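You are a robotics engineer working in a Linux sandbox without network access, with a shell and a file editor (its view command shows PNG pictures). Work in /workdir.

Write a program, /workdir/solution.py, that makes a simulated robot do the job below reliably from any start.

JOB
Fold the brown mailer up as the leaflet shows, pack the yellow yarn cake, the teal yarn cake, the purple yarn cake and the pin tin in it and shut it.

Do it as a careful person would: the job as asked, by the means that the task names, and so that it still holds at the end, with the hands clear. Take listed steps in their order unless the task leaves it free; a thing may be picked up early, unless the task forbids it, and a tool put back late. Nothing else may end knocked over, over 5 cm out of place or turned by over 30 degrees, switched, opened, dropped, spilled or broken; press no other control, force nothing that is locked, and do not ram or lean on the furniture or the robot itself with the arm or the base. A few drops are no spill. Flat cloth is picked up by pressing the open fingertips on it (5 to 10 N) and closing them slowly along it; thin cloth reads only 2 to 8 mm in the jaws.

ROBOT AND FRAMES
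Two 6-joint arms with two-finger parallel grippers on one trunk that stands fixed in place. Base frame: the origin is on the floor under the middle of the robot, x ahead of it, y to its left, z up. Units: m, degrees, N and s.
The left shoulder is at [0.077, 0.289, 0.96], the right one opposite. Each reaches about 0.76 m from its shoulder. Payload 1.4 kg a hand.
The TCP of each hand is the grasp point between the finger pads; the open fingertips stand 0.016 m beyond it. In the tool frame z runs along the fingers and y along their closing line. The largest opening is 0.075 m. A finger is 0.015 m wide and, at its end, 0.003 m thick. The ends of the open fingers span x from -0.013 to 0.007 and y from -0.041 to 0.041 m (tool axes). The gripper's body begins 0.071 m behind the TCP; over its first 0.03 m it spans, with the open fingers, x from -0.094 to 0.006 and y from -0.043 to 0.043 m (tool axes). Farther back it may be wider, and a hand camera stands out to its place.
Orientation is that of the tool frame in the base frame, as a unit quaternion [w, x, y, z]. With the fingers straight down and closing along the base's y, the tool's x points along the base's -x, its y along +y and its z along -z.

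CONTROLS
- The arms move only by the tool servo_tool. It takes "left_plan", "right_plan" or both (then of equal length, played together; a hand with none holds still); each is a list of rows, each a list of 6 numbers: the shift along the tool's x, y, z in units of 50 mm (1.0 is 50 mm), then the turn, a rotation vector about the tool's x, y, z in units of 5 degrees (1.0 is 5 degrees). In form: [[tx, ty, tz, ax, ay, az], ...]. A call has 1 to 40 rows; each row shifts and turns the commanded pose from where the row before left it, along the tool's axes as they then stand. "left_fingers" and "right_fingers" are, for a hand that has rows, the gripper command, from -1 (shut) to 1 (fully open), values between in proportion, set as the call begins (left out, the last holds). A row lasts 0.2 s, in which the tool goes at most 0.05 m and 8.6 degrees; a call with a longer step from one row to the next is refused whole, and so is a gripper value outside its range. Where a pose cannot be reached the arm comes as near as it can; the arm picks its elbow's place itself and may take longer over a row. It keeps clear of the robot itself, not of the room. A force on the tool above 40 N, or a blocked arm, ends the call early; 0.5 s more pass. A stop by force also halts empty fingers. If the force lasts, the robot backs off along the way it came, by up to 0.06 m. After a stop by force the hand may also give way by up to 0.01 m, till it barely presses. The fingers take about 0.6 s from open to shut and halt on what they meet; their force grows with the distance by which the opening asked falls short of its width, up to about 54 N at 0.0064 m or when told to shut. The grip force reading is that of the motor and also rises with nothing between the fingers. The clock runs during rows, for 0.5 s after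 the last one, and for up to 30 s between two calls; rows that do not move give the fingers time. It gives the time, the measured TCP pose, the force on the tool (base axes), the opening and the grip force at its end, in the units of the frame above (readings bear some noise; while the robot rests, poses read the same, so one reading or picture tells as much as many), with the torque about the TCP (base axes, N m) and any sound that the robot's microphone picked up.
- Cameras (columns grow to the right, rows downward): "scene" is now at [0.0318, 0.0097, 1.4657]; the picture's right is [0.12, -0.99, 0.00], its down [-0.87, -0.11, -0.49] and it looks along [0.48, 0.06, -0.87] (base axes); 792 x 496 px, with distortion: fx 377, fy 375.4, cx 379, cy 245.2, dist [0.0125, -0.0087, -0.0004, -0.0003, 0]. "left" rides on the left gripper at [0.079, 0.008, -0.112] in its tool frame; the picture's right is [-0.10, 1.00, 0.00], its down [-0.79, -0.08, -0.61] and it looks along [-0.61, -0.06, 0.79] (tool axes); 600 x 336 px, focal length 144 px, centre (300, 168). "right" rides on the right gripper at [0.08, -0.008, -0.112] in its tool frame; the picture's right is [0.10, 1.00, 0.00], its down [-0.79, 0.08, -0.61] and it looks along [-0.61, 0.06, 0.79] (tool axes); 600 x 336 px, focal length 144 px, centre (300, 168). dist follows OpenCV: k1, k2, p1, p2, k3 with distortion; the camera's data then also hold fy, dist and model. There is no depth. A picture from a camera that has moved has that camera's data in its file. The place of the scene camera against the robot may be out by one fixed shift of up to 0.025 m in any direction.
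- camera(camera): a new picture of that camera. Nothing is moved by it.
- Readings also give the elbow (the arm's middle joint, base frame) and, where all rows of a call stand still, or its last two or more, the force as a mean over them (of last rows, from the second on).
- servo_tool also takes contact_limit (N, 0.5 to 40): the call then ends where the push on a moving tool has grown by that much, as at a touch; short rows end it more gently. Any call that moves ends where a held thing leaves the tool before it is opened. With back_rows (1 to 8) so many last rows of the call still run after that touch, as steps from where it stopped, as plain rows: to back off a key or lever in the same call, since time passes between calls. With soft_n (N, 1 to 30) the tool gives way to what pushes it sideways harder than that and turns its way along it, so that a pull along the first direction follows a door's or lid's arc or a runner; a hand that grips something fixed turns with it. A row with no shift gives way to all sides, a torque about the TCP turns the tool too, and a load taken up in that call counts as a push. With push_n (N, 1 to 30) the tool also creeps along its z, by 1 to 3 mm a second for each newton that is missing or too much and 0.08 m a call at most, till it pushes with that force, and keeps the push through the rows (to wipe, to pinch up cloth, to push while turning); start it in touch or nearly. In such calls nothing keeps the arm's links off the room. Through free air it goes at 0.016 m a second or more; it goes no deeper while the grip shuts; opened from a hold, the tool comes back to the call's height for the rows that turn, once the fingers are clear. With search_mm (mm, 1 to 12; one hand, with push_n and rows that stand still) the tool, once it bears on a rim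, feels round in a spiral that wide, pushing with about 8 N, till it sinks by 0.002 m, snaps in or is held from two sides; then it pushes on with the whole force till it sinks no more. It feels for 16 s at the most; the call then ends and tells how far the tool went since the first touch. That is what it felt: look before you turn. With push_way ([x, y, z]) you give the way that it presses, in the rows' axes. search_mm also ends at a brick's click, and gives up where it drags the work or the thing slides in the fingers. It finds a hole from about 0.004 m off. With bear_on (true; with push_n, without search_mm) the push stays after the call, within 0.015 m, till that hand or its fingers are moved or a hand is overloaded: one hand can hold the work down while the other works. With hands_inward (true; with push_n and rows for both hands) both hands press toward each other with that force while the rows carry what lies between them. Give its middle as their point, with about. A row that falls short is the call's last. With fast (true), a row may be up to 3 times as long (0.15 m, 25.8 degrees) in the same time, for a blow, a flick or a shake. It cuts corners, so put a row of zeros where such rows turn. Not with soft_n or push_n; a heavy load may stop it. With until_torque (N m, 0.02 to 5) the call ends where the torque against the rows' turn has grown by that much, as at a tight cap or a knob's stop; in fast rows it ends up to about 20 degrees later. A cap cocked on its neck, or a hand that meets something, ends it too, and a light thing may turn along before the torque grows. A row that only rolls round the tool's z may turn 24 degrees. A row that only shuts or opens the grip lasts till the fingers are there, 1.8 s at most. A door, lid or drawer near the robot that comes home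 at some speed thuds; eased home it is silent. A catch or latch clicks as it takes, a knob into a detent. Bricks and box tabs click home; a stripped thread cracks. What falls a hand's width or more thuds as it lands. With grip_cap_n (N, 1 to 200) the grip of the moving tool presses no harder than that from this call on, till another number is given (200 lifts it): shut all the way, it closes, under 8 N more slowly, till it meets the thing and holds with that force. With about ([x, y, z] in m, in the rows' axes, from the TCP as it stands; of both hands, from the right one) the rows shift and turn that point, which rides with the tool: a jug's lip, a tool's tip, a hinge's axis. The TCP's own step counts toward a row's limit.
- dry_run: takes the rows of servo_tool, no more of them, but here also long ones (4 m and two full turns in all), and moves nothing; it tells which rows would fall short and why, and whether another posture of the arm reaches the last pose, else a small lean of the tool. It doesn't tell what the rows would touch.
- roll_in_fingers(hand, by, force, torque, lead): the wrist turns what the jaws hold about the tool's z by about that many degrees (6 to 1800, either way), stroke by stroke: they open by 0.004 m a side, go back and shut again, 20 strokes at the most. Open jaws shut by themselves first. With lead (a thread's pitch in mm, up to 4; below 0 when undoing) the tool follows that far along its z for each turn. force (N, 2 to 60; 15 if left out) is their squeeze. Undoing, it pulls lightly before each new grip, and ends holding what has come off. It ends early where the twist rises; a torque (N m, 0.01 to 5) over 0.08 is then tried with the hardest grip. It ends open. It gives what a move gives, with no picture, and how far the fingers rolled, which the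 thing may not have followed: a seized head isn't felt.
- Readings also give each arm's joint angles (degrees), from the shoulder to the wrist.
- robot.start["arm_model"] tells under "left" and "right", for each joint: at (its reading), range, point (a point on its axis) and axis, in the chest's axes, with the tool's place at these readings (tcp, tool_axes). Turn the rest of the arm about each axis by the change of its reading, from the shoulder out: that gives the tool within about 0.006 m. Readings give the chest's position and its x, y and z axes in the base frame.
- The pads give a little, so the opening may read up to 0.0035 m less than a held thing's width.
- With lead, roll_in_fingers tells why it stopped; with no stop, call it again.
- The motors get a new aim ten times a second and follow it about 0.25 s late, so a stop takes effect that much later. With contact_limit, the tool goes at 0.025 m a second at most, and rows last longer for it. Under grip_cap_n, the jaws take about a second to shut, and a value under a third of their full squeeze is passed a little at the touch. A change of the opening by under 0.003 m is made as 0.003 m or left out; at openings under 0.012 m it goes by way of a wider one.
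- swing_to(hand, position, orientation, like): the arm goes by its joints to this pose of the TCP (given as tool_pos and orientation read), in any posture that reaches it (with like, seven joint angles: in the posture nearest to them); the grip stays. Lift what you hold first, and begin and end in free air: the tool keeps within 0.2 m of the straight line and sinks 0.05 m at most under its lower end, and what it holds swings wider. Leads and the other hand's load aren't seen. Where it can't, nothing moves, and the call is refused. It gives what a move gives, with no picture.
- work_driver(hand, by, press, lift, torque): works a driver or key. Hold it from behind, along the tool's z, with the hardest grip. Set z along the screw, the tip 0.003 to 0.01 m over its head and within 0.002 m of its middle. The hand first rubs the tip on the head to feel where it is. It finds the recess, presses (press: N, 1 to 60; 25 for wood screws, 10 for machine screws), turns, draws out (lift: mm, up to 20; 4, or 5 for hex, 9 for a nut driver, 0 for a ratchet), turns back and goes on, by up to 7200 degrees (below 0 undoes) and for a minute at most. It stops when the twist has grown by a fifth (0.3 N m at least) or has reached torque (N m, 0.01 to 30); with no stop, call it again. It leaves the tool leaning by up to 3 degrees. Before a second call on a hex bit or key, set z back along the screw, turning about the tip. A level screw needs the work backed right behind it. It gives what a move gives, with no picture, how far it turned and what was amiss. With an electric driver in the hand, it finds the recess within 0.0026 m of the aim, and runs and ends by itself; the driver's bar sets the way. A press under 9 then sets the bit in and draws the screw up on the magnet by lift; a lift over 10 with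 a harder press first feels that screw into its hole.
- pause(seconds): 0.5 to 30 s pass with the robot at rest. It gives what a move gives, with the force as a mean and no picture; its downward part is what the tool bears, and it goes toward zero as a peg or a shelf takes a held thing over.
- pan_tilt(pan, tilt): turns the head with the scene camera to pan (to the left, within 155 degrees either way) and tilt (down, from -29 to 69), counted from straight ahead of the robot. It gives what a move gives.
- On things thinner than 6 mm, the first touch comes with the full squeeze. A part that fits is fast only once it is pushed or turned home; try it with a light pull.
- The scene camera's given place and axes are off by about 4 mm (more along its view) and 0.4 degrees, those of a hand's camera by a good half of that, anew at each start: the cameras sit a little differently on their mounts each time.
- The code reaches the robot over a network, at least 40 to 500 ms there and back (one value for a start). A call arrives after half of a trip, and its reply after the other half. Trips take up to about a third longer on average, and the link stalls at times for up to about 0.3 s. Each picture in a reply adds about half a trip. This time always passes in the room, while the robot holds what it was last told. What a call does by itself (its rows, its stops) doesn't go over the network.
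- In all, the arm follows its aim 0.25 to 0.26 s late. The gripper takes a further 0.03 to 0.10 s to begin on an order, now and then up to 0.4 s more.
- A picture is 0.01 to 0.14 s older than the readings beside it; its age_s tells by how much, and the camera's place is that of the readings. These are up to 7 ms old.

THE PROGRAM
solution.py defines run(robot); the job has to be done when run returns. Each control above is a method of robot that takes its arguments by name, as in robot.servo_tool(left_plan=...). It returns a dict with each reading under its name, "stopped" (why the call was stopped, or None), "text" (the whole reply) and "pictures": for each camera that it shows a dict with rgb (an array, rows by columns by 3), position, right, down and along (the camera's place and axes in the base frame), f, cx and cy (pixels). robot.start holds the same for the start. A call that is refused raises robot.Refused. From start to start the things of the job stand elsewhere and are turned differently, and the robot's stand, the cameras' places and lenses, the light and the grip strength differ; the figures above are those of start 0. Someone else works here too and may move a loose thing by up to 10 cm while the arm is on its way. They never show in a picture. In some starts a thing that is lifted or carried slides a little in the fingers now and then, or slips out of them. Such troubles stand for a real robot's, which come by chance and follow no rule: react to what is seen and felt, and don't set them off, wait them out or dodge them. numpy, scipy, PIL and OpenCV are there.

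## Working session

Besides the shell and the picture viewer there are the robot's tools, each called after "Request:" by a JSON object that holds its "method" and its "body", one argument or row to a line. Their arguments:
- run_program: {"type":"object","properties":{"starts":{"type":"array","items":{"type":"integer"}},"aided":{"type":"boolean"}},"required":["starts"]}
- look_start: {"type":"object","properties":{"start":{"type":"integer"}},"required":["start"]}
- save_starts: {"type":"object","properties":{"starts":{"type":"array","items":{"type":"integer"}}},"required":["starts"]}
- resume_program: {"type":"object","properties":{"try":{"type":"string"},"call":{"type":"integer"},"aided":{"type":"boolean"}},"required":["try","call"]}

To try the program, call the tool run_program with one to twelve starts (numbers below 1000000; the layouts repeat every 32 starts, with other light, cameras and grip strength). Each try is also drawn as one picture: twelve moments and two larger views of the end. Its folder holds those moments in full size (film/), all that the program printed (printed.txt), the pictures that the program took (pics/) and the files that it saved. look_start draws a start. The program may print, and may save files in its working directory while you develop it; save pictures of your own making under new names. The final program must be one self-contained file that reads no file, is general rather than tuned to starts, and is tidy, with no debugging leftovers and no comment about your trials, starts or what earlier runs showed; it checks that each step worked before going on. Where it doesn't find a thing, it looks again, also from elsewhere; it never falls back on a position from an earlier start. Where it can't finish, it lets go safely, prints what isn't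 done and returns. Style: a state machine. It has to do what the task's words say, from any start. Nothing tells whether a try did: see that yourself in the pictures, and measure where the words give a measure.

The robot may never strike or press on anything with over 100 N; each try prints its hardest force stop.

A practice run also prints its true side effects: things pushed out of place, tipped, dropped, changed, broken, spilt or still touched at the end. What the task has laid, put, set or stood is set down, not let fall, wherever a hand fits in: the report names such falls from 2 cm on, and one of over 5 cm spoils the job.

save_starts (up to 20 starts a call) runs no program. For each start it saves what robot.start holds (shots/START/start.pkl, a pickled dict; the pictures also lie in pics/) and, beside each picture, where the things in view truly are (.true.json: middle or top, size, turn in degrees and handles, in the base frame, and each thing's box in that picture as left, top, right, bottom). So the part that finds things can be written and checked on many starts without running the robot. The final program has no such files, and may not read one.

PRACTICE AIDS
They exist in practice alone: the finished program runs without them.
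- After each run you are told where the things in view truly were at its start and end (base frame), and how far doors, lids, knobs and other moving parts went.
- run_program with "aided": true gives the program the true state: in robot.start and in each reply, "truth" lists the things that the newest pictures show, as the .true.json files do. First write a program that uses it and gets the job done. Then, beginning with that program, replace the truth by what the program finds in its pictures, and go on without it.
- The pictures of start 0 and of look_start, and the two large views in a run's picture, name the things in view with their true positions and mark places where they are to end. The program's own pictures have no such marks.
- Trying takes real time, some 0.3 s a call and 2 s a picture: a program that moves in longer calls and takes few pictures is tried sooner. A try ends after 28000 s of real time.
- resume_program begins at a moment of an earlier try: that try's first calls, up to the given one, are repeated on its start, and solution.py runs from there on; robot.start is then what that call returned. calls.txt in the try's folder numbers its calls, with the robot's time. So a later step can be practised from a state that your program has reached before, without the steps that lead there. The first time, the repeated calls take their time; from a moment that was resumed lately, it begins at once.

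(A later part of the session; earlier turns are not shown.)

```bash
cd /workdir; cat src/e_table.py src/f_fold.py
```

```text
# ---------------------------------------------------------------- making room

def upright(rig, hand, places, heading=0):
    """The most upright tool axes in which the hand reaches all these places with ease."""
    for lean in range(0, 46, 5):
        axes = rz(heading) @ ry(-lean) @ DOWN
        arms = [rig.solve(hand, (place, axes)) for place in places]
        if all(miss < 1 and joints[2] > 45 for joints, miss in arms):
            return axes
    return None


def carry(rig, hand, source, target, height=10):
    axes = upright(rig, hand, [source + UP * 8, target + UP * 8, source + UP * 60, target + UP * 60])
    rig.move({hand: (source + UP * 70, axes)}, {hand: 72}, step=30)
    rig.move({hand: (source + UP * 9, axes)}, step=10)
    rig.move({hand: (source + UP * 9, axes)}, {hand: 0}, hold=6, grip_cap_n=6)
    width = rig.width(hand)
    rig.move({hand: [(source + UP * (9 + height), axes), (target + UP * (9 + height), axes)]}, step=20)
    rig.move({hand: (target + UP * 8, axes)}, step=5)
    rig.move({hand: (target + UP * 8, axes)}, {hand: 60}, hold=3)
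    rig.move({hand: (target + UP * 70, axes)}, step=20, grip_cap_n=200)
    return width


def slide(rig, grips, target, lean=None):
    """Press both hands on the flat blank at these points of it, and take it to the target (x, y, yaw)."""
    start, table = rig.belief["box"].copy(), rig.belief["table"][0]
    poses = [start + (target - start) * share for share in np.linspace(0, 1, 5)]
    paths = {}
    for hand, grip in grips.items():
        places = [vec(x, y, table + CARD) + rz(yaw) @ vec(*grip, 0) for x, y, yaw in poses]
        axes = upright(rig, hand, places) if lean is None else rz(start[2]) @ stance(hand, lean, 90, 90)
        paths[hand] = [touching(place, UP, axes) for place in places]
    press, drag = -7 * UP, dict.fromkeys(HANDS, 5.0)
    rig.move({hand: above(paths[hand][0], 70) for hand in HANDS}, dict.fromkeys(HANDS, 0), step=30)
    rig.move({hand: [above(paths[hand][0], 1), (*paths[hand][0], press)] for hand in HANDS}, step=10, least=3, hold=0)
    for i in range(1, len(poses)):
        ways = {hand: unit(paths[hand][i][0] - paths[hand][i - 1][0]) for hand in HANDS}
        rig.move({hand: (*paths[hand][i], press + drag[hand] * ways[hand]) for hand in HANDS}, step=10, least=2, hold=0)
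        for hand in HANDS:
            drag[hand] = np.clip(drag[hand] + (rig.goal[hand][0] - rig.tip(hand)[0]) @ ways[hand] / 8, 1, 12)
    rig.move({hand: [rig.tip(hand), above(rig.tip(hand), 70)] for hand in HANDS}, step=20, least=2, hold=0)


# ---------------------------------------------------------------- folding

OTHER = {"left": "right", "right": "left"}
STOP = 140        # a crease goes no farther, and from there it springs back to about square
STANDING = 84
STIFF = {"front": 3.1, "back": 3.1, "lid": 2.8, "tuck": 2.6, "outer": 1.7, "inner": 1.7, "ear": 0.8, "wing": 1.6}


def bend(angles, name, angle, x, y, axes, rest=0, extra=0, opening=0, finger=None):
    """The aim at which a fingertip, on the outside of a panel at (x, y), holds its crease at this angle."""
    frame, shift = panel_frames({**angles, name: angle})[name]
    _, point, axis, _ = PANELS[name]
    radius = np.linalg.norm(np.cross(vec(x, y, CARD / 2) - point, axis))
    force = spring(STIFF[name.split()[-1]], angle, rest) / radius + extra
    return *touching(frame @ vec(x, y, 0) + shift, -frame[:, 2], axes, opening, finger), force * frame[:, 2]


def lag(rig, hand, aim):
    """How far the fingertips stay short of an aim, along its push."""
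    place, _, push = placed(rig, aim)[0]
    return (place - rig.tip(hand)[0]) @ unit(push[:3])


def crease_hard(rig, hand, aim, seconds=6):
    """Keep a crease at its stop till it has set; tells whether the fingertips really bear on it."""
    work(rig, hand, aim, least=3, hold=int(seconds * 5))
    print('  lag', round(lag(rig, hand, aim), 1), rig.load(hand))
    return abs(lag(rig, hand, aim)) < 9


def lift_off(rig, hand, distance=70):
    """Take the push off and draw the fingers back the way they point."""
    place, axes = rig.goal[hand]
    rig.move({hand: [(place, axes), (place + UP * 8, axes), (place + unit(UP - axes[:, 2]) * distance, axes)]},
             step=15, least=2, hold=0)


def park(rig, *hands):
    rig.move({hand: (vec(280, 330 * SIDE[hand], 940), DOWN) for hand in hands}, step=40)


def pry_flap(rig, name, least):
    hand = "left" if name.startswith("left") else "right"
    crease, outward, length, axes, tilt = {
        "front": ((-54, 35, 0), (-1, 0, 0), 52.5, stance(hand, 8, 90, 90), 40),
        "wing": ((168, 87.2, 0), (0, 1, 0), 43.8, stance(hand, 30), 30),
        "inner": ((0, 158.1, 0), (0, 1, 0), 50.4, stance(hand), 42)}[name.split()[-1]]
    for _ in range(4):
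        print(pry(rig, hand, sided(hand, *crease), sided(hand, *outward), length, axes, tilt), end=' ')
        A(rig, name, hand);rig.view('scene');relocate(rig)
        if rig.robot.ang[name] > least:
            return


def pry_flaps(rig):
    for name, least in (("front", 24), ("right wing", 9), ("right inner", 9), ("left inner", 9)):
        pry_flap(rig, name, least)
        if "inner" in name:
            park(rig, name.split()[0])


def raise_back(rig):
    hand, scoop = "right", stance("right", 62, 75, -15)

    def under(x, y, z):
        return touching(sided(hand, x, y, z), UP, scoop, 72, -UP)

    def lifted(angle, radius, y=64):
        return bend({}, "back", angle, 54 + radius, -y, ry(-min(0.5 * angle, 40)) @ scoop, opening=72, finger=-UP)

    def pushed(angle, radius=46, y=68, toward=90, extra=0):
        return bend({}, "back", angle, 54 + radius, -y, stance(hand, 52, toward, toward - 90), 50, extra)

    work(rig, hand, under(150, 165, 40), 72, step=30)
    hold_down(rig, "left", -25, 30, stance("left", 42, 0, 90))
    work(rig, hand, under(150, 143, 0.5), step=10)
    work(rig, hand, [under(150, 110, 0.5), (*under(148, 64, 1.5), sided(hand, 0, -1.5, 0))], step=6)
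    work(rig, hand, [lifted(angle, radius) for angle, radius in ((10, 92), (25, 85), (40, 78), (57, 70), (75, 65),
                                                                 (90, 62), (105, 62))], step=8, hold=10)
    print('  lag', lag(rig, hand, lifted(105, 62)), rig.load(hand))
    work(rig, hand, [lifted(75, 65), lifted(50, 70)[:2], lifted(35, 80)[:2], lifted(35, 80, 150)[:2]], step=12)
    work(rig, hand, pushed(6, 95, 160, 80), 0, step=12)
    work(rig, hand, [pushed(6, 95, toward=80), pushed(30, 65), pushed(55, 52)] +
         [pushed(angle) for angle in (75, 90, 105, 120, STOP)], step=10)
    crease_hard(rig, hand, pushed(STOP, extra=3))
    work(rig, hand, [pushed(120), pushed(100)[:2], pushed(65)[:2], pushed(55, 60, 170)[:2]], step=12)
    lift_off(rig, hand)
    lift_off(rig, "left")
    park(rig, *HANDS)


def swing_front(rig, rest):
    """Pinch the front wall and turn it about its crease, as far as the raised lid leaves room for the hand."""
    hand, first = "right", max(60, rest + 10)
    inward, up = ry(first) @ UP, ry(first) @ vec(-1, 0, 0)
    edge = on_panel({"front": rest}, "front", -106.5, -58)
    depth = min(22, (edge[2] - 11) / up[2])
    across = depth * np.tan((first - rest) * RAD)

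    def gripping(angle):
        return on_panel({"front": angle}, "front", depth - 106.5, -58), ry(angle - 90) @ stance(hand, 35, 90, 90)

    around, axes = edge + inward * (across / 2 + 3) - up * depth, gripping(first)[1]
    work(rig, hand, (around - axes[:, 2] * 55, axes), across + 24, step=30)
    work(rig, hand, (around, axes), step=8)
    rig.settle([hand], 2, 2)
    br(rig,hand,'around');A(rig,'',hand)
    work(rig, hand, gripping(first), 0, least=4, hold=4, grip_cap_n=30)
    held = rig.width(hand)
    br(rig,hand,'shut');A(rig,'',hand)
    work(rig, hand, [(*gripping(angle), -UP) for angle in (80, 95, 108)], step=15, hold=20)
    br(rig,hand,'110');A(rig,'',hand)
    work(rig, hand, [gripping(angle) for angle in (90, 65)], step=15, hold=0)
    work(rig, hand, gripping(63), 24, grip_cap_n=200)
    lift_off(rig, hand)
    return held


def crease_front(rig):
    hand = "right"

    def pushed(angle, extra=0):
        return bend({}, "front", angle, -54 - 42, -32, stance(hand, 45, np.interp(angle, (60, 100), (55, 90)), 90), 55, extra)

    work(rig, hand, above(pushed(38), 50), 0, step=30)
    hold_down(rig, "left", 10, 25, stance("left", 42, 90, 90))
    work(rig, hand, pushed(38), step=10)
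    work(rig, hand, [pushed(angle) for angle in (60, 80, 100, 120, STOP)], step=8)
    crease_hard(rig, hand, pushed(STOP, extra=10), 10)
    work(rig, hand, [pushed(120), pushed(100)[:2], pushed(72)[:2]], step=12)
    lift_off(rig, hand)
    lift_off(rig, "left")
    park(rig, *HANDS)


def front_grip(hand, angle):
    return on_panel({"front": angle}, "front", -84, SIDE[hand] * 38), ry(angle - 90) @ stance(hand, 35, 90, 90)


def hold_front(rig, hand, rest):
    """Pinch the front wall and press it on the table: that holds the mailer and keeps the wall from sagging."""
    grip = front_grip(hand, rest)
    work(rig, hand, above(grip, 55), 28, step=30)
    work(rig, hand, grip, step=10)
    rig.settle([hand], 1, 3)
    work(rig, hand, grip, 0, hold=7, grip_cap_n=20)
    br(rig,hand,'pinch');A(rig,'',hand)
    work(rig, hand, (*front_grip(hand, 87), -8 * UP), least=3)
    br(rig,hand,'down');A(rig,'',hand)


def let_go(rig, hand, opening=30):
    """Take the push off, open the fingers and draw them back."""
    rig.move({hand: rig.tip(hand)}, least=3, hold=1)
    rig.move({hand: rig.goal[hand]}, {hand: opening}, hold=3, grip_cap_n=200)
    lift_off(rig, hand)


EAR_STANCES = {"front": (vec(38, 55, 90), vec(48, 100, 90)), "back": (vec(56, 100, 10), vec(53, 55, -35))}


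EAR_PATH = ((-28, 18), (0, 18), (30, 18), (60, 18), (90, 18), (112, 18), (STOP, 17), (115, 16), (95, 16), (62, 16))


def ear_aims(hand, wall, walls):
    """The fingertips slide down the ear as they fold it, so that their drag keeps its wall from leaning out."""
    first, last = EAR_STANCES[wall]
    aims = []
    for angle, height in EAR_PATH:
        axes = stance(hand, *first + (last - first) * np.clip(angle / 90, 0, 1))
        x = (54 + height) * (1 if wall == "back" else -1)
        aims.append(bend(walls, f"{hand} {wall} ear", angle, x, SIDE[hand] * 133, axes, 0 if len(aims) < 7 else 80,
                         1 if wall == 'front' and angle == STOP else 0))
    return aims


def fold_ear(rig, hand, wall, walls):
    aims = ear_aims(hand, wall, walls)
    work(rig, hand, [(aims[0][0] - aims[0][1][:, 2] * 50, aims[0][1]), aims[0]], 0, step=25)
    work(rig, hand, aims[1:7], step=8, hold=0)
    A(rig,'ear',hand)
    crease_hard(rig, hand, aims[6], 5)
    work(rig, hand, aims[7:], step=8)
    lift_off(rig, hand)


def rolled(hand, outer, roll):
    """The creases of a side: the outer wall's, and the two at its top, which share the roll."""
    return {hand + " outer": outer, hand + " rim": min(0.3 * roll, 42), hand + " inner": roll - min(0.3 * roll, 42)}


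def side_aim(hand, outer, roll, radius, tilt, lean, opening, finger, force=0.8, x=0):
    """The aim at which one fingertip holds the side so far rolled up, bearing on its inner wall."""
    frame, shift = panel_frames(rolled(hand, outer, roll))[hand + " inner"]
    axes = rx(-SIDE[hand] * tilt) @ stance(hand, lean)
    place = frame @ sided(hand, x, 158.1 + radius, 0) + shift
    return *touching(place, -frame[:, 2], axes, opening, sided(hand, 0, finger, 0)), force * frame[:, 2]


def raise_side_path(hand, most=88):
    scoop = rx(-SIDE[hand] * 62) @ stance(hand, 18)
    under = [touching(sided(hand, 0, y, z), UP, scoop, 60, -UP) for y, z in ((228, 40), (222, 1.5), (190, 1.5))]
    rising = [side_aim(hand, outer, roll, 30, 62, lean, 60, 1)
              for outer, roll, lean in ((10, 22, 18), (25, 28, 18), (45, 36, 20), (68, 46, 24), (most, 56, 28))]
    leaving = [side_aim(hand, outer, roll, 30, 62, 28, 60, 1, 0) for outer, roll in ((68, 46), (50, 38), (30, 30))]
    return under, rising, leaving


ROLL = [  # outer wall, roll, the hand's tilt and lean, its opening
    [(38, 24, 50, 36, 48), (55, 30, 48, 38, 48), (75, 36, 42, 42, 48), (88, 50, 36, 45, 48), (89, 70, 30, 48, 48),
     (90, 92, 22, 50, 48)],
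    [(90, 112, 15, 52, 45)], [(90, 130, 8, 52, 40)], [(90, 148, 3, 52, 31)], [(90, 163, 0, 52, 21)]]


def roll_side_path(hand):
    return [[side_aim(hand, outer, roll, 37, tilt, lean, opening, -1, 1.2, 28) for outer, roll, tilt, lean, opening in stage]
            for stage in ROLL]


def ear_grip(hand, back, ear=90):
    name = hand + " back ear"
    frame, shift = panel_frames({"back": back, name: ear})[name]
    square = panel_frames({"back": 90, name: 90})[name][0]
    return frame @ sided(hand, 54 + 30, 95 + 28, CARD / 2) + shift, frame @ square.T @ stance(hand, 48)


def hold_back_ear(rig, hand, angles):
    """Pinch a folded back ear and press down on it: that holds the mailer and sets the back wall's angle."""
    first = ear_grip(hand, angles["back"], angles[hand + " back ear"])
    work(rig, hand, above(first, 60), 30, step=30)
    work(rig, hand, first, step=10)
    rig.settle([hand], 2, 2)
    work(rig, hand, first, 0, hold=7, grip_cap_n=30)
    br(rig,hand,'pinch');A(rig,'',hand)
    work(rig, hand, [(*ear_grip(hand, 78), -UP), (*ear_grip(hand, 78), -7 * UP)], step=6, least=2)
    br(rig,hand,'down');A(rig,'',hand)


def raise_side(rig, hand, most=88):
    under, rising, leaving = raise_side_path(hand, most)
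    work(rig, hand, under[0], 60, step=30)
    work(rig, hand, under[1], step=10)
    work(rig, hand, under[2], step=6)
    work(rig, hand, rising, step=8, hold=20)
    br(rig,hand,'raised');A(rig,'',hand);A(rig,'',OTHER[hand])
    work(rig, hand, leaving, step=10)
    lift_off(rig, hand)


def rim_aim(hand, outer, rim, lean, inward=0, down=0):
    """The aim at which the ends of the shut fingers bear on the top of the folded side."""
    top = on_panel({hand + " outer": outer, hand + " rim": rim}, hand + " rim", -28, SIDE[hand] * 158.1)
    axes = stance(hand, lean, 90, -68)
    return top - axes[:, 2] * CARD / 2, axes, sided(hand, 0, -inward, -down)


def inner_aim(hand, total, force=0):
    """The aim at which the other hand's fingertips hold this side's inner wall so far rolled over."""
    angles = {hand + " outer": 90, hand + " rim": 75}
    return bend(angles, hand + " inner", total - 75, 0, SIDE[hand] * 196, stance(OTHER[hand], 50, 50, -40), 200, force)
```

```bash
cd /workdir; cat dev/dv.py dev/ck.py dev/mont.py; cat src/b_vision.py
```

```text
import sys,glob,pickle,time,os
for _f in sorted(glob.glob('/workdir/src/*.py')): exec(compile(open(_f).read(),_f,'exec'))
np.set_printoptions(precision=1,suppress=True,linewidth=200)
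TN={'front wall':'front','back wall':'back','lid':'lid','tuck flap':'tuck'}
for a in HANDS: TN.update({a+' outer wall':a+' outer',a+' wall top':a+' rim',a+' inner wall':a+' inner',a+' front ear':a+' front ear',a+' back ear':a+' back ear',a+' lid wing':a+' wing'})
SHORT={n:(n if ' ' not in n else n[0].upper()+''.join(w[0] for w in n.split()[1:])) for n in CREASES}
class Spy:
    """wraps robot; keeps truth"""
    def __init__(s,robot):
        s.r=robot;s.start=robot.start;s.Refused=robot.Refused;s.T={};s.ang={};s.fresh={};s.n=0;s.note(robot.start)
    def note(s,r):
        tr=r.get('truth') or []
        if isinstance(tr,dict): tr=tr['things']
        if tr: s.fresh={}
        for t in tr:
            n=t['name'].replace('brown mailer ','');s.T[n]=t
            if n in TN: s.ang[TN[n]]=s.fresh[TN[n]]=t['now']
        ex=[l for l in r['text'].split('\n') if l and not l.startswith(('time','left_','right_','chest','head','left joints','right joints','truth','camera','picture','stops so'))]
        if (ex or r['stopped']) and not r['pictures']: print(f'   ![{s.n}]',r['stopped'],[e[:160] for e in ex])
    def __getattr__(s,k):
        f=getattr(s.r,k)
        def g(**kw):
            r=f(**kw);s.n+=1;s.note(r);return r
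        return g
    def box(s):
        t=s.T['brown mailer'];return vec(t['centre'][0]*1000,t['centre'][1]*1000,wrap(t['yaw']+90))
    def say(s):
        t=s.T['brown mailer']
        return f"box{s.box()} z{t['centre'][2]*1000-720:.0f} t{t['tilt']} "+' '.join(f'{SHORT[n]}:{s.fresh[n]:.0f}' for n in CREASES if n in s.fresh and abs(s.fresh[n])>.5)
def show(rig,h,tag=''):
    o,F=rig.belief.box();p,R=rig.tip(h);g=rig.goal[h]
    print(f"[{rig.robot.n}] {tag} {h[0]} p{F.T@(p-o)} d{F.T@(p-g[0])} r{np.round(F.T@rotvec(R@g[1].T))} F{np.round(rig.force(h))} w{rig.width(h):.1f} e{rig.command[h]-rig.read_joints(h)}")
def overlay(rig,view,S=2):
    b=rig.belief;pose=b.camera_on_box(view)
    im=cv2.resize(view.rgb,None,fx=S,fy=S,interpolation=cv2.INTER_CUBIC).clip(0,255).astype(np.uint8)
    for n,(Q,o) in panel_frames(b.angles()).items():
        W=clip_near(np.c_[PANELS[n][3],np.full(len(PANELS[n][3]),1.5)]@Q.T+o,pose)
        if len(W): cv2.polylines(im,[np.round(((view.project(W,pose)+.5)*S-.5)*8).astype(np.int32)],True,(0,0,255),1,cv2.LINE_AA,3)
    if hasattr(b,'last'):
        for p in b.last['targets']: cv2.circle(im,tuple(np.round((p+.5)*S-.5).astype(int)),1,(0,255,0),-1)
    return im
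def save_rig(rig,name):
    pickle.dump((rig.robot.n,rig.robot.T,rig.robot.ang,{k:v for k,v in rig.__dict__.items() if k not in('robot','belief')},rig.belief.__dict__),open(f'/workdir/dev/st_{name}.pkl','wb'));print('SAVED',name,'call',rig.robot.n)
def load_rig(robot,name,cls=None):
    n,T,ang,d,b=pickle.load(open(f'/workdir/dev/st_{name}.pkl','rb'))
    start=robot.start
    if 'left_tool_pos' not in start: robot.start=d['reading']
    spy=Spy(robot);spy.n=n;spy.T=T;spy.ang=ang
    rig=(cls or Rig)(spy);d['push']={h:np.r_[d.get('push',{}).get(h,()),np.zeros(6)][:6] for h in HANDS};rig.__dict__.update(d);rig.belief.__dict__.update(b);return rig
def W(rig,p,R):
    o,F=rig.belief.box();return o+F@np.array(p,float),F@R
PARKS={'left':(vec(260,350,960),DOWN),'right':(vec(260,-350,960),DOWN)}
def calibrate(rig):
    b=rig.belief
    for h in HANDS:
        p,R=PARKS[h];q=np.roll(Rotation.from_matrix(R).as_quat(),1)
        rig.reading=rig.robot.swing_to(hand=h,position=list(p/1000),orientation=list(q));rig.command[h]=solve_arm(h,(p+R@TIP,R),rig.read_joints(h))[0]
    rig.reading=rig.robot.pan_tilt(pan=0,tilt=62)
    v=rig.view('scene');b.reset(WHERE['box'],rig.robot.box(),[1,1,.3]);b.reset(WHERE['table'],720,.1)
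    print('scene',b.update(v,(20,12,8,5,3,2.5)),b['scene camera'])
    for h,s in SIDE.items():
        out=[]
        for p,R in [((20,110,110),rz(-30)),((70,40,60),ry(-25)@rz(-70)),((-20,30,50),rx(-30)@rz(-90)),((30,140,50),rx(-30)@rz(0)),((60,20,50),rx(-25)@ry(-20)@rz(20)),((-20,60,60),ry(15)@rz(-20))]:
            M=np.diag([1,s,1.]);rig.move({h:W(rig,M@p,M@R@M@DOWN)},{h:0},step=30,hold=3)
            out.append(round(float(b.update(rig.view(h),(25,16,10,6,4,2.5) if not out else (10,6,4,2.5))),2))
        print(h,out,b[h],b[h+' camera'])
        rig.move({h:PARKS[h]},step=30)
def peek(rig,tag='',cam='scene'):
    v=rig.view(cam);print(f'[{rig.robot.n}] {tag}',rig.robot.say());return v
def br(rig,h,tag,off=0):
    o,F=rig.belief.box();p,R=rig.tip(h);g=rig.goal[h]
    print(f"{tag} {h[0]}{F.T@(p+R[:,1]*off-o)} d{np.round(F.T@(p-g[0]))} L{F.T@rig.load(h)} w{rig.width(h):.1f}",end=' | ')

def ang(rig,tag,*names):
    rig.view('scene');print(f'[{rig.robot.n}]',tag,{SHORT[n]:rig.robot.fresh.get(n) for n in names},rig.robot.box())

def relocate(rig):
    rig.belief.reset(WHERE['box'],rig.robot.box(),[1,1,.3])
def A(rig,tag='',cam='scene'):
    rig.view(cam);print(f'[{rig.robot.n}]',tag,rig.robot.say())

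import atexit
SNAPS={}
def snap(rig):
    if isinstance(rig.robot,Spy):
        d={k:v for k,v in rig.__dict__.items() if k not in('robot','belief')}
        d['reading']={k:v for k,v in d['reading'].items() if k not in('pictures','truth')}
        SNAPS[rig.robot.n]=pickle.dumps((rig.robot.n,rig.robot.T,rig.robot.ang,d,{k:v for k,v in rig.belief.__dict__.items() if k!='last'}))
def _hook(name):
    f=getattr(Rig,name)
    def g(self,*a,**k):
        snap(self);return f(self,*a,**k)
    setattr(Rig,name,g)
for _n in('move','view','settle'): _hook(_n)
def dev(f):
    def run(robot):
        box=[]
        try: f(robot,box)
        except Failure as e: print('FAILURE',e)
        finally:
            if box and sys.exc_info()[0] is None: snap(box[0]);print('END call',box[0].robot.n)
            pickle.dump(SNAPS,open('states.pkl','wb'))
    return run
def resume(robot,box,run,call):
    n,T,ang,d,b=pickle.loads(pickle.load(open(glob.glob(f'/workdir/runs/{run:03d}_*/states.pkl')[0] if isinstance(run,int) else f'/workdir/runs/{run}/states.pkl','rb'))[call])
    robot.start=d['reading']
    spy=Spy(robot);spy.n=n;spy.T=T;spy.ang=ang
    rig=Rig(spy);rig.__dict__.update(d);rig.belief.__dict__.update(b);box.append(rig);return rig
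# clearance checker (dev only)
exec(open('/workdir/dev/dv.py').read())
def _t(z): return np.interp(z,[-76,-36,0],[27,10,3])
def _xs(z): return np.interp(z,[-69,-51,0],[-94,-50,-7])
def finger_pts(w):
    P=[]
    for z in np.r_[0:-70:-4]:
        xs=np.linspace(6,_xs(z),max(3,int((6-_xs(z))/6)))
        for s in(1,-1):
            for x in xs:
                P+= [(x,s*w/2,z),(x,s*(w/2+_t(z)),z)]
    return np.array(P)
def box_pts(lo,hi,st=10):
    g=[np.linspace(a,b,max(2,int((b-a)/st)+1)) for a,b in zip(lo,hi)]
    P=np.stack(np.meshgrid(*g),-1).reshape(-1,3)
    return P[((P==np.array(lo))|(P==np.array(hi))).any(1)]
BODY=box_pts((-94,-47,-111),(7,47,-71))
_a=np.linspace(0,2*np.pi,16,endpoint=False)
BODY=np.r_[BODY,[(-44+34*np.cos(a),34*np.sin(a),z) for a in _a for z in (-120,-135,-150,-165)]]
def cam_pts(h):
    s=SIDE[h];return np.r_[box_pts((74,s*8-14,-153),(102,s*8+14,-125),7),[(x,0,-139-(88-x)*.15) for x in range(0,80,6)]]
_sph=np.array([unit(v) for v in np.random.RandomState(0).randn(60,3)])
FIELD={}
for n,(p,c,a,o) in PANELS.items():
    m=np.ones((900,900),np.uint8);cv2.fillPoly(m,[np.round((o+450)*8).astype(np.int32)],0,shift=3)
    FIELD[n]=cv2.distanceTransform(m,cv2.DIST_L2,5)
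ORIGIN=vec(388,-22,720)
def parts(h,pose,w,origin=None):
    origin=ORIGIN if origin is None else origin
    p,R=pose;q,miss=solve_arm(h,(p+origin,R))
    pl=chain(h,q)[2]-origin
    f=finger_pts(w)
    out={'tip':f[f[:,2]>-13]@R.T+p,'fing':f[f[:,2]<=-13]@R.T+p,'body':BODY@R.T+p,'cam':cam_pts(h)@R.T+p,
         'wrist':np.concatenate([pl[j]+r*_sph for j,r in((3,42),(4,42),(5,34))]),
         'arm':np.concatenate([pl[2]+(pl[3]-pl[2])*k+35*_sph for k in(0,.2,.4,.6,.8)])}
    return out,q,miss
def clear(pts,angles,skip=()):
    res={}
    fr=panel_frames(angles)
    for part,P in pts.items():
        if part!='tip': res[part,'table']=P[:,2].min()-(0 if part!='fing' else -8)
        for n,(Q,o) in fr.items():
            if n in skip or (part,n) in skip: continue
            L=(P-o)@Q;ij=np.clip(np.round(L[:,:2]+450).astype(int),0,899)
            d=np.hypot(FIELD[n][ij[:,1],ij[:,0]],np.maximum(np.abs(L[:,2]-1.5)-1.5,0))
            res[part,n]=d.min()
        if part in('wrist','body','cam'):
            B=P+ORIGIN;dx=B[:,0]-155;dz=B[:,2]-880;res[part,'plate']=(np.hypot(np.maximum(dx,0),np.maximum(dz,0))+np.minimum(np.maximum(dx,dz),0)).min()-(15 if part=='cam' else 0)-12
    return res
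def hands_gap(a,b):
    from scipy.spatial import cKDTree
    return cKDTree(np.concatenate(list(a.values()))).query(np.concatenate(list(b.values())))[0].min()
def margin(q): return np.minimum(q-JOINT_LOW,JOINT_HIGH-q)
def rep(h,pose,w,angles,lim=8,tag='',other=None,skip=()):
    pts,q,miss=parts(h,pose,w);c=clear(pts,angles,skip)
    s=' '.join(f'{a}/{SHORT.get(b,b)}:{d:.0f}' for (a,b),d in sorted(c.items(),key=lambda t:t[1]) if d<lim)
    print(tag,f'q{np.round(q).astype(int)}','MISS %.0f'%miss if miss>1 else '',s,'gap%.0f'%hands_gap(pts,other) if other else '');return pts
def draw(angles,hands,views=((0,0),(90,0),(0,90)),S=1.3,size=400):
    ims=[]
    for az,el in views:
        V=rx(-90+el)@rz(90-az) ; im=np.full((size,size,3),255,np.uint8)
        def pr(P):
            L=(np.asarray(P)-(20,0,70))@V.T;return np.stack([size/2+S*L[...,0],size/2-S*L[...,1]],-1)
        for n,(Q,o) in panel_frames(angles).items():
            Wp=np.c_[PANELS[n][3],np.full(len(PANELS[n][3]),1.5)]@Q.T+o
            cv2.polylines(im,[np.round(pr(Wp)).astype(np.int32)],True,(30,90,160),1,cv2.LINE_AA)
        for pts,col in zip(hands,((200,0,0),(0,140,0))):
            for k,P in pts.items():
                for u in pr(P): cv2.circle(im,tuple(np.round(u).astype(int)),0,col if k not in('wrist','arm') else (170,170,170),-1)
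        ims.append(im)
    return np.hstack(ims)
def score(h,pose,w,angles,other=None,skip=(),cap=25):
    pts,q,miss=parts(h,pose,w);c=clear(pts,angles,skip)
    v=[d+(5 if a in('tip','fing') else 0) for (a,b),d in c.items()]+[margin(q).min()*1.5-miss*3]
    if other: v.append(hands_gap(pts,other)-4)
    return np.minimum(v,cap)
def search(f,lo,hi,n=150,rounds=5,seed=0,x0=None):
    rs=np.random.RandomState(seed);lo,hi=np.array(lo,float),np.array(hi,float)
    def val(x):
        v=np.concatenate(f(*x));return v.min()-0.02*np.maximum(12-v,0).sum()
    X=lo+(hi-lo)*rs.rand(n,len(lo))
    if x0 is not None: X[0]=x0
    V=np.array([val(x) for x in X])
    for r in range(rounds):
        top=X[np.argsort(-V)[:5]];Y=np.clip(np.repeat(top,n//15,0)+rs.randn(5*(n//15),len(lo))*(hi-lo)*0.1*0.65**r,lo,hi)
        X=np.r_[X,Y];V=np.r_[V,[val(x) for x in Y]]
    for i in np.argsort(-V)[:4]: print(np.round(X[i]),round(V[i],1))
    return X[V.argmax()]
import sys,glob,os
from PIL import Image, ImageDraw
# usage: mont.py run cols scale [crop l,t,r,b] names...
runs=sorted(glob.glob('/workdir/runs/*'),key=lambda p:int(os.path.basename(p).split('_')[0]))
run=runs[int(sys.argv[1])] if sys.argv[1].startswith('-') else glob.glob(f'/workdir/runs/{int(sys.argv[1]):03d}_*')[0]
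cols=int(sys.argv[2]);sc=float(sys.argv[3]);names=sys.argv[4:];crop=None
if ',' in names[0]: crop=tuple(map(int,names[0].split(',')));names=names[1:]
fs=[]
for n in names:
    sl=slice(None)
    if ':' in n:
        n,*a=n.split(':'); sl=slice(*[int(x) if x else None for x in a])
    fs+=sorted(glob.glob(f'{run}/pics/*{n}*.png'),key=lambda p:int(os.path.basename(p).split('_')[0]))[sl]
ims=[]
for f in fs:
    im=Image.open(f).convert('RGB')
    if crop and ('scene' in f or not any('scene' in g for g in fs)): im=im.crop(crop)
    k=sc if not ims or 'scene' in f else ims[0].width/im.width;im=im.resize((int(im.width*k),int(im.height*k)),Image.LANCZOS); ImageDraw.Draw(im).text((3,3),os.path.basename(f)[:-4],fill=(255,0,0)); ims.append(im)
w=max(i.width for i in ims);h=max(i.height for i in ims)
M=Image.new('RGB',(w*min(cols,len(ims)),h*((len(ims)+cols-1)//cols)))
for i,im in enumerate(ims): M.paste(im,(i%cols*w,i//cols*h))
M.save('/workdir/dev/m.png'); print(run,M.size,len(ims))


# ---------------------------------------------------------------- pictures

class View:
    """A picture with its camera's lens, and the camera's place as the robot reads it."""

    def __init__(self, name, data):
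        self.name = name
        self.rgb = np.asarray(data["rgb"], np.float32)
        self.height, self.width = self.rgb.shape[:2]
        self.focal = vec(data["f"], data.get("fy", data["f"]))
        self.centre = vec(data["cx"], data["cy"])
        self.dist = np.array(data.get("dist", np.zeros(5)), float)
        left, _, right = np.linalg.svd(np.array([data["right"], data["down"], data["along"]]).T)
        self.read_pose = np.array(data["position"]) * 1000, left @ right

    def project(self, points, pose):
        local = (points - pose[0]) @ pose[1]
        depth = np.maximum(local[..., 2], 1.0)
        x, y = local[..., 0] / depth, local[..., 1] / depth
        if self.dist.any():
            k1, k2, p1, p2, k3 = self.dist
            r2 = np.minimum(x * x + y * y, 2.5)
            gain = 1 + r2 * (k1 + r2 * (k2 + r2 * k3))
            x, y = (x * gain + 2 * p1 * x * y + p2 * (r2 + 2 * x * x),
                    y * gain + p1 * (r2 + 2 * y * y) + 2 * p2 * x * y)
        return np.stack([x, y], -1) * self.focal + self.centre

    def inside(self, pixels, margin=4):
        return np.all((pixels > margin) & (pixels < vec(self.width, self.height) - 1 - margin), axis=-1)


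def sample(image, pixels):
    """The image's values at these (fractional) pixels."""
    flat = pixels.reshape(-1, 2).astype(np.float32)
    grid = np.concatenate([flat, np.zeros((256 - len(flat) % 256, 2), np.float32)]).reshape(-1, 256, 2)
    values = cv2.remap(image, grid[..., 0], grid[..., 1], cv2.INTER_LINEAR, borderMode=cv2.BORDER_REPLICATE)
    return values.reshape(-1, *image.shape[2:])[:len(flat)].reshape(*pixels.shape[:-1], *image.shape[2:])


def warmth(rgb):
    return np.log((rgb[..., 0] + 4) / (rgb[..., 2] + 4))


def edge_samples(spacing=5.0):
    """Points along the panels' edges, in pairs (lower and upper face), with panel numbers and directions."""
    panel, points, ways = [], [], []
    for number, (_, _, _, outline) in enumerate(PANELS.values()):
        for a, b in zip(outline, np.roll(outline, -1, 0)):
            length = np.linalg.norm(b - a)
            count = round(length / spacing) if length > 7 else 0
            for i in range(count):
                for z in (0, CARD):
                    panel.append(number)
                    points.append((*(a + (b - a) * (i + 0.5) / count), z))
                    ways.append((*(b - a) / length, 0))
    return np.array(panel), np.array(points), np.array(ways)


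EDGE_PANEL, EDGE_POINTS, EDGE_WAYS = edge_samples()


def folded(frames, panel, points):
    turns = np.array([frames[name][0] for name in PANELS])
    shifts = np.array([frames[name][1] for name in PANELS])
    return np.einsum("nij,nj->ni", turns[panel], points) + shifts[panel]


def clip_near(points, pose, near=10.0):
    """The part of a polygon that lies in front of the camera."""
    depth = (points - pose[0]) @ pose[1][:, 2] - near
    if depth.min() >= 0:
        return points
    kept = []
    for a, b, da, db in zip(points, np.roll(points, -1, 0), depth, np.roll(depth, -1)):
        if da >= 0:
            kept.append(a)
        if (da >= 0) != (db >= 0):
            kept.append(a + (b - a) * da / (da - db))
    return np.array(kept)


def draw_mailer(view, pose, frames, zoom):
    mask = np.zeros((view.height * zoom, view.width * zoom), np.uint8)
    for name, (frame, shift) in frames.items():
        outline = PANELS[name][3]
        low, high = (np.c_[outline, np.full(len(outline), z)] @ frame.T + shift for z in (0, CARD))
        sides = [np.array([low[i - 1], low[i], high[i], high[i - 1]]) for i in range(len(outline))]
        for face in [low, high] + sides:
            face = clip_near(face, pose)
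            if len(face):
                pixels = (view.project(face, pose) + 0.5) * zoom - 0.5
                cv2.fillPoly(mask, [np.round(pixels * 8).astype(np.int32)], 1, shift=3)
    return mask


def silhouette(view, pose, frames, zoom=3):
    """Numbers of the edge samples on the mailer's outline in this view, their pixels and outward normals."""
    mask = draw_mailer(view, pose, frames, zoom)
    points = folded(frames, EDGE_PANEL, EDGE_POINTS)
    pixels = view.project(points, pose)
    along = view.project(folded(frames, EDGE_PANEL, EDGE_POINTS + 0.1 * EDGE_WAYS), pose) - pixels
    normals = along[:, ::-1] * (1, -1) / (np.linalg.norm(along, axis=1)[:, None] + 1e-12)

    def covered(reach):
        return sample(mask, (pixels + reach * normals + 0.5) * zoom - 0.5) > 0

    ahead, behind = (~(covered(0.8 * s) | covered(1.5 * s) | covered(3 * s)) & covered(-2 * s) for s in (1, -1))
    normals[behind] *= -1
    keep = (ahead | behind) & view.inside(pixels) & ((points - pose[0]) @ pose[1][:, 2] > 20)
    both = keep[::2] & keep[1::2]
    upper_out = np.sum((pixels[1::2] - pixels[::2]) * normals[::2], axis=1) > 0
    keep[::2] &= ~(both & upper_out)
    keep[1::2] &= ~(both & ~upper_out)
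    return np.nonzero(keep)[0], pixels[keep], normals[keep]


def find_edges(view, pixels, normals, reach):
    """How far along each normal brown card gives way to a paler ground, and where it does so at all."""
    steps = np.arange(-reach - 3, reach + 3.01, 0.5)
    line = pixels[:, None] + steps[None, :, None] * normals[:, None]
    across = (normals[:, ::-1] * (-1, 1))[:, None]
    colour = sum(sample(view.rgb, line + k * across) for k in (-1, 0, 1)) / 3
    inner = (colour[:, :-12] + colour[:, 1:-11] + colour[:, 2:-10]) / 3
    outer = (colour[:, 12:] + colour[:, 11:-1] + colour[:, 10:-2]) / 3
    steps, blue = steps[6:-6], colour[..., 2]
    likely = (warmth(inner) - warmth(outer) > 0.2) & (outer[..., 2] > 1.15 * inner[..., 2]) & (inner.sum(-1) > 60)
    rise = (blue[:, 7:-5] + blue[:, 8:-4] - blue[:, 5:-7] - blue[:, 4:-8]) / (outer[..., 2] + 1)
    score = np.where(likely, rise, 0) * np.exp(-0.5 * (steps / reach) ** 2)
    best, rows = score.argmax(1), np.arange(len(pixels))
    found = (score[rows, best] > 0.15) & (best > 0) & (best < len(steps) - 1)
    best = np.clip(best, 1, len(steps) - 2)
    a, b, c = rise[rows, best - 1], rise[rows, best], rise[rows, best + 1]
    return steps[best] + 0.5 * np.clip(0.5 * (a - c) / np.minimum(a - 2 * b + c, -1e-6), -1, 1), found


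# ---------------------------------------------------------------- what the robot believes

def state_layout():
    """Where each unknown sits in the state vector, and its spread at the outset."""
    arm = [1.4] * 6 + [6] * 3 + [0.7] * 3 + [1.5] * 3
    lens = [2.2] * 3 + [0.3] * 3
    blocks = [("left", arm), ("right", arm), ("left camera", lens), ("right camera", lens),
              ("scene camera", [13] * 3 + [0.4] * 3), ("box", [100, 100, 30]), ("table", [3]),
              ("creases", [0.01] * len(CREASES)), ("jitter", [0.5] * 3 + [0.1] * 3)]
    where, spread = {}, []
    for name, values in blocks:
        where[name] = np.arange(len(spread), len(spread) + len(values))
        spread += values
    return where, np.array(spread, float)


WHERE, SPREAD = state_layout()


class Belief:
    """A Kalman filter over the arms' and cameras' errors, the mailer's place and its creases' angles."""

    def __init__(self):
        self.state = np.zeros(len(SPREAD))
        self.state[WHERE["table"]] = 720
        self.cover = np.diag(SPREAD ** 2)

    def __getitem__(self, name):
        return self.state[WHERE[name]]

    def reset(self, index, value, spread):
        self.cover[index, :] = self.cover[:, index] = 0
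        self.cover[index, index] = np.square(spread)
        self.state[index] = value

    def loosen_box(self, shift, angle):
        self.cover[WHERE["box"], WHERE["box"]] += vec(shift, shift, angle) ** 2

    def expect(self, angles, spread):
        for name, angle in angles.items():
            self.reset(WHERE["creases"][CREASES.index(name)], angle, spread)

    def angles(self, state=None):
        return dict(zip(CREASES, (self.state if state is None else state)[WHERE["creases"]]))

    def box(self, state=None):
        state = self.state if state is None else state
        x, y, yaw = state[WHERE["box"]]
        return vec(x, y, state[WHERE["table"]][0]), rz(yaw)

    def camera(self, view, state=None):
        """The camera's true pose in the base frame."""
        state = self.state if state is None else state
        lens = state[WHERE[view.name + " camera"]]
        place, axes = view.read_pose
        if view.name in HANDS:
            read_place, read_axes = view.read_tool
            at, frame = chain(view.name, view.joints, state[WHERE[view.name]])[:2]
            place = at + frame @ (read_axes.T @ (place - read_place) + lens[:3])
            axes = frame @ turn(lens[3:]) @ read_axes.T @ axes
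        else:
            place, axes = place + lens[:3], turn(lens[3:]) @ axes
        jitter = state[WHERE["jitter"]]
        return place + jitter[:3], turn(jitter[3:]) @ axes

    def camera_on_box(self, view, state=None):
        (place, axes), (origin, frame) = self.camera(view, state), self.box(state)
        return frame.T @ (place - origin), frame.T @ axes

    def pixels(self, view, index, state):
        points = folded(panel_frames(self.angles(state)), EDGE_PANEL[index], EDGE_POINTS[index])
        return view.project(points, self.camera_on_box(view, state))

    def involved(self, view):
        names = [view.name + " camera", "box", "table", "creases", "jitter"] + [view.name] * (view.name in HANDS)
        return np.concatenate([WHERE[name] for name in names])

    def update(self, view, reaches=(12, 8, 5, 3, 2.5), noise=0.6):
        """Fit the mailer's outline in the view; gives the share of the outline that was found."""
        self.reset(WHERE["jitter"], 0, SPREAD[WHERE["jitter"]] * (1 if view.name in HANDS else 0.1))
        state, certainty = self.state.copy(), np.linalg.inv(self.cover)
        for reach in reaches:
            index, pixels, normals = silhouette(view, self.camera_on_box(view, state), panel_frames(self.angles(state)))
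            if len(index) < 10:
                return 0.0
            offsets, found = find_edges(view, pixels, normals, reach)
            if found.sum() < 10:
                return 0.0
            index, targets, normals = index[found], (pixels + offsets[:, None] * normals)[found], normals[found]

            def misses(trial):
                return np.sum((self.pixels(view, index, trial) - targets) * normals, axis=1)

            miss, slope = misses(state), np.zeros((len(index), len(state)))
            for i in self.involved(view):
                slope[:, i] = (misses(state + 0.01 * np.eye(len(state))[i]) - miss) / 0.01
            for _ in range(4):
                weight = 1 / (1 + (miss / (reach / 4)) ** 2) / max(noise, reach / 4) ** 2
                total = (slope.T * weight) @ slope + certainty
                state = state - np.linalg.solve(total, slope.T @ (weight * miss) + certainty @ (state - self.state))
                miss = misses(state)
        self.state, self.cover = state, np.linalg.inv(total)
        self.last = dict(targets=targets, miss=miss, index=index, of=len(found))
        return np.sum(np.abs(miss) < 1.2) / len(found)
```

```bash
cd /workdir; cat runs/069_*/printed.txt | tail -22; cat runs/067_*/printed.txt | tail -22; cat runs/068_*/printed.txt | tail -12
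```

```text
[388]  box[400. -17.   4.] z1 t0 Lo:45 Lr:1 Li:25 Lfe:91 Lbe:92 Rr:25 Ri:77 Rfe:88 Rw:10
at r[ -27.  -143.6   42. ] d[1. 1. 1.] L[-0.1 -0.1 -0.3] w0.0 | [395]  box[400. -17.   4.] z1 t0 Lo:45 Lr:1 Li:25 Lfe:90 Lbe:92 Ro:54 Rr:25 Ri:77 Rfe:88
(55, 25, 48, 0.7, 0.5) r[ -28.1 -131.1   50.2] d[-0. -0. -2.] L[ 0.7  1.5 -0.8] w0.0 | [397]  box[400. -17.   4.] z1 t0 Lo:45 Lr:1 Li:25 Lfe:90 Lbe:92 Ro:56 Rr:25 Ri:77 Rfe:88
[ 2.6 -1.6 -2.4]
(70, 25, 45, 1, 1) r[ -29.5 -118.6   57.2] d[-2. -2. -2.] L[ 0.6  2.7 -1.9] w0.0 | [399]  box[400. -17.   4.] z1 t0 Lo:45 Lr:1 Li:25 Lfe:90 Lbe:92 Ro:67 Rr:25 Ri:76 Rfe:88
[ 2.2 -2.6 -1.6]
(90, 25, 35, 1.5, 1.5) r[-29.3 -96.9  61.1] d[-1. -1. -1.] L[ 0.4  2.3 -2.1] w0.0 | [401]  box[400. -17.   4.] z1 t0 Lo:45 Lr:1 Li:25 Lfe:90 Lbe:92 Ro:88 Rr:25 Ri:72 Rfe:89
[ 2.9 -2.1 -0.3]
(90, 35, 15, 2, 6) r[-29.  -95.7  59.5] d[-1. -1. -2.] L[-0.1  1.6 -4.8] w0.0 | [403]  box[400. -17.   4.] z1 t0 Lo:45 Lr:1 Li:25 Lfe:90 Lbe:92 Ro:89 Rr:27 Ri:72 Rfe:89
[-0.2 -2.6  2.4]
(90, 55, 5, 2, 11) r[-29.1 -95.4  57.5] d[-1. -3. -2.] L[ -0.2   2.1 -10.4] w0.0 | [405]  box[400. -17.   4.] z1 t0 Lo:45 Lr:1 Li:25 Lfe:90 Ro:88 Rr:37 Ri:72 Rfe:89 Rbe:89
[-1.6 -2.8  9.7]
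(90, 75, 0, 2, 16) r[-29.3 -94.7  56.3] d[-1. -3. -2.] L[ -0.1   2.3 -16.2] w0.0 | [407]  box[400. -17.   4.] z1 t0 Lo:45 Lr:1 Li:25 Lfe:90 Ro:88 Rr:43 Ri:72 Rfe:89 Rbe:89
[-2.2 -3.2 14.8]
(90, 90, 0, 2, 22) r[-30.3 -94.8  54.4] d[-2. -3. -2.] L[  0.    2.4 -22.5] w0.0 | [409]  box[400. -17.   4.] z1 t0 Lo:45 Lr:1 Li:25 Lfe:90 Ro:88 Rr:53 Ri:68 Rfe:89 Rbe:89
[ 0.8 -0.8 21.4]
(90, 90, 0, 2, 27) r[-30.8 -92.2  50. ] d[-3. -1. -6.] L[ -0.4   1.  -24.4] w0.0 | [411]  box[400. -17.   4.] z1 t0 Lo:45 Lr:1 Li:25 Lfe:90 Ro:89 Rr:95 Ri:65 Rfe:89 Rbe:89
[ 0.9 -1.1 24. ]
END call 413
pinch l[40.2 97.6 40. ] d[ 1. -1.  1.] L[-0.4  0.2  0.5] w2.4 | [354]  box[402. -17.   4.] z2 t0 front:85 back:69 Lo:45 Lr:1 Li:25 Lfe:91 Lbe:82
down l[31.  92.2 35.4] d[-2. -3. -1.] L[ 0.3  0.3 -7.5] w2.4 | [356]  box[402. -18.   5.] z2 t0 front:85 back:78 Lo:45 Lr:1 Li:25 Lfe:91 Lbe:89
(38, 34) r[  -1.7 -172.    56.3] d[-2.  5.  2.] L[ 0.9  0.5 -0.1] w47.9 | [359]  box[402. -18.   5.] z2 t0 Lo:45 Lr:1 Li:25 Lfe:91 Lbe:89 Ro:50 Rr:1 Ri:21 Rfe:94
(55, 44) r[  -0.7 -144.5   71.4] d[-1.  3.  1.] L[ 0.3  0.6 -0.1] w47.9 | [361]  box[402. -18.   5.] z2 t0 Lo:45 Lr:1 Li:25 Lfe:91 Lbe:89 Ro:67 Rr:1 Ri:21 Rfe:94
(75, 56) r[  -4.4 -107.7   73. ] d[-4.  2. -1.] L[ 1.6  1.7 -2.4] w47.9 | [363]  box[401. -18.   4.] z2 t0 Lo:45 Lr:1 Li:25 Lfe:91 Lbe:90 Ro:90 Rr:3 Ri:24 Rfe:94 Rbe:90
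(88, 70) r[ -1.3 -88.6  65.7] d[-1. -3. -1.] L[ 2.5  2.7 -4.5] w47.9 | [365]  box[401. -18.   4.] z1 t0 Lo:45 Lr:1 Li:25 Lfe:91 Lbe:90 Ro:91 Rr:19 Ri:45 Rfe:102 Rbe:94
(88, 92) r[  1.5 -82.7  58.5] d[ 2. -1.  2.] L[ 2.4  1.6 -4.7] w47.9 | [367]  box[401. -18.   4.] z1 t0 Lo:45 Lr:1 Li:25 Lfe:91 Lbe:90 Ro:91 Rr:33 Ri:50 Rfe:102 Rbe:94
(88, 112) r[  6.  -79.2  50.9] d[6. 2. 6.] L[ 1.4  0.2 -3.9] w44.8 | [369]  box[402. -18.   4.] z1 t0 Lo:45 Lr:1 Li:25 Lfe:91 Lbe:90 Ro:91 Rr:37 Ri:63 Rfe:97 Rbe:92
upright l[24.5 94.1 29.9] d[-2. -1. -2.] L[ 1.   0.1 -8. ] w2.4 | [371]  box[401. -18.   5.] z1 t0 Lo:45 Lr:1 Li:25 Lfe:91 Lbe:91 Ro:90 Rr:37 Ri:64 Rfe:94 Rbe:90
(88, 130) r[  6.8 -81.   42.4] d[7. 2. 6.] L[-0.  -0.6 -2.3] w39.9 | [373]  box[401. -18.   5.] z1 t0 Lo:45 Lr:1 Li:25 Lfe:91 Lbe:91 Ro:90 Rr:38 Ri:80 Rfe:94 Rbe:90
(89, 148) r[  7.1 -85.1  33. ] d[7. 0. 6.] L[-0.2 -0.6 -1.8] w31.8 | [375]  box[401. -18.   5.] z1 t0 Lo:45 Lr:1 Li:25 Lfe:91 Lbe:91 Ro:90 Rr:39 Ri:102 Rfe:94 Rbe:90
(90, 163) r[  6.2 -91.3  25.9] d[ 6. -2.  4.] L[-0.  -0.4 -1.9] w22.4 | [377]  box[401. -17.   4.] z1 t0 Lo:45 Lr:1 Li:25 Lfe:91 Lbe:91 Ro:90 Rr:37 Ri:125 Rfe:90 Rbe:90
crimp r[  6.1 -93.   23.9] d[6. 2. 4.] L[-0.   0.1 -1.4] w11.2 | [381]  box[401. -17.   4.] z1 t0 Lo:45 Lr:1 Li:25 Lfe:91 Lbe:91 Ro:91 Rr:49 Ri:125 Rfe:90
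[384] open box[401. -17.   4.] z1 t0 Lo:45 Lr:1 Li:25 Lfe:91 Lbe:91 Ro:89 Rr:40 Ri:112 Rfe:90
[386] end box[400. -17.   4.] z1 t0 Lo:45 Lr:1 Li:25 Lfe:91 Lbe:92 Rr:25 Ri:77 Rfe:88 Rw:10
[387] end box[400. -17.   4.] z1 t0 Lo:45 Lr:1 Li:25 Lfe:91 Lbe:92 Rr:25 Ri:77 Rfe:88 Rw:10
END call 387
(90, 148) r[ 34.1 -87.6  35.2] d[ 6. -1.  5.] L[-0.8 -0.6 -0.9] w31.8 | [366]  box[402. -18.   5.] z1 t0 Lo:45 Lr:1 Li:25 Lfe:91 Lbe:91 Ro:89 Rr:14 Ri:126 Rfe:93 Rbe:89
(90, 163) r[ 34.2 -91.1  31.4] d[ 6. -0.  6.] L[-0.1 -0.6 -1.2] w21.7 | [368]  box[402. -18.   5.] z1 t0 Lo:45 Lr:1 Li:25 Lfe:91 Lbe:91 Ro:90 Rr:22 Ri:134 Rfe:90 Rbe:90
12 r[ 37.1 -93.3  30. ] d[9. 2. 8.] L[ 1.1  0.6 -3.5] w12.6 | [370]  box[403. -19.   6.] z1 t0 Lo:45 Lr:1 Li:25 Lfe:91 Lbe:90 Ro:90 Rr:43 Ri:127 Rfe:90 Rbe:90
   ![371] stopped in row 1 (right hand): the held thing left the tool; the commanded pose is now the measured one ['stopped in row 1 (right hand): the held thing left the tool; the commanded pose is now the measured one']
(18, 2) r[ 36.8 -93.7  29.4] d[ 9.  1. 11.] L[-2.7 -0.5  4. ] w12.6 | [372]  box[403. -19.   5.] z2 t0 Lo:45 Lr:1 Li:25 Lfe:91 Lbe:90 Ro:90 Rr:45 Ri:126 Rfe:90 Rbe:90
(15, 5) r[ 35.6 -93.7  22.9] d[8. 1. 8.] L[-0.1  0.3 -4.8] w12.3 | [374]  box[403. -19.   5.] z1 t0 Lo:45 Lr:1 Li:25 Lfe:91 Lbe:90 Ro:90 Rr:50 Ri:124 Rfe:90 Rbe:90
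   ![375] stopped in row 5 (right hand): the held thing left the tool; the commanded pose is now the measured one ['stopped in row 5 (right hand): the held thing left the tool; the commanded pose is now the measured one']
(12, 9) r[ 32.  -95.6  13.6] d[ 4. -1.  2.] L[ 0.7 -0.5  0.4] w11.9 | [376]  box[402. -19.   5.] z2 t0 Lo:45 Lr:1 Li:25 Lfe:91 Lbe:91 Ro:90 Rr:54 Ri:122 Rfe:90 Rbe:90
(12, 13) r[ 28.  -94.4   9.5] d[-0.  0. -3.] L[-1.5 -0.7 -7.5] w11.9 | [378]  box[402. -19.   5.] z1 t0 Lo:45 Lr:1 Li:25 Lfe:91 Lbe:91 Ro:90 Rr:54 Ri:121 Rfe:90 Rbe:90
(12, 17) r[ 25.8 -95.5   7.7] d[-2. -1. -4.] L[ -0.7  -0.8 -11. ] w11.5 | [380]  box[402. -19.   5.] z2 t0 Lo:45 Lr:1 Li:25 Lfe:91 Lbe:91 Ro:90 Rr:55 Ri:121 Rfe:90 Rbe:90
(12, 20) r[ 26.5 -94.9   7.9] d[-2. -0. -4.] L[ -1.9  -1.  -10.1] w11.5 | [382]  box[402. -19.   5.] z1 t0 Lo:45 Lr:1 Li:25 Lfe:91 Lbe:91 Ro:90 Rr:56 Ri:120 Rfe:90 Rbe:90
END call 384
```

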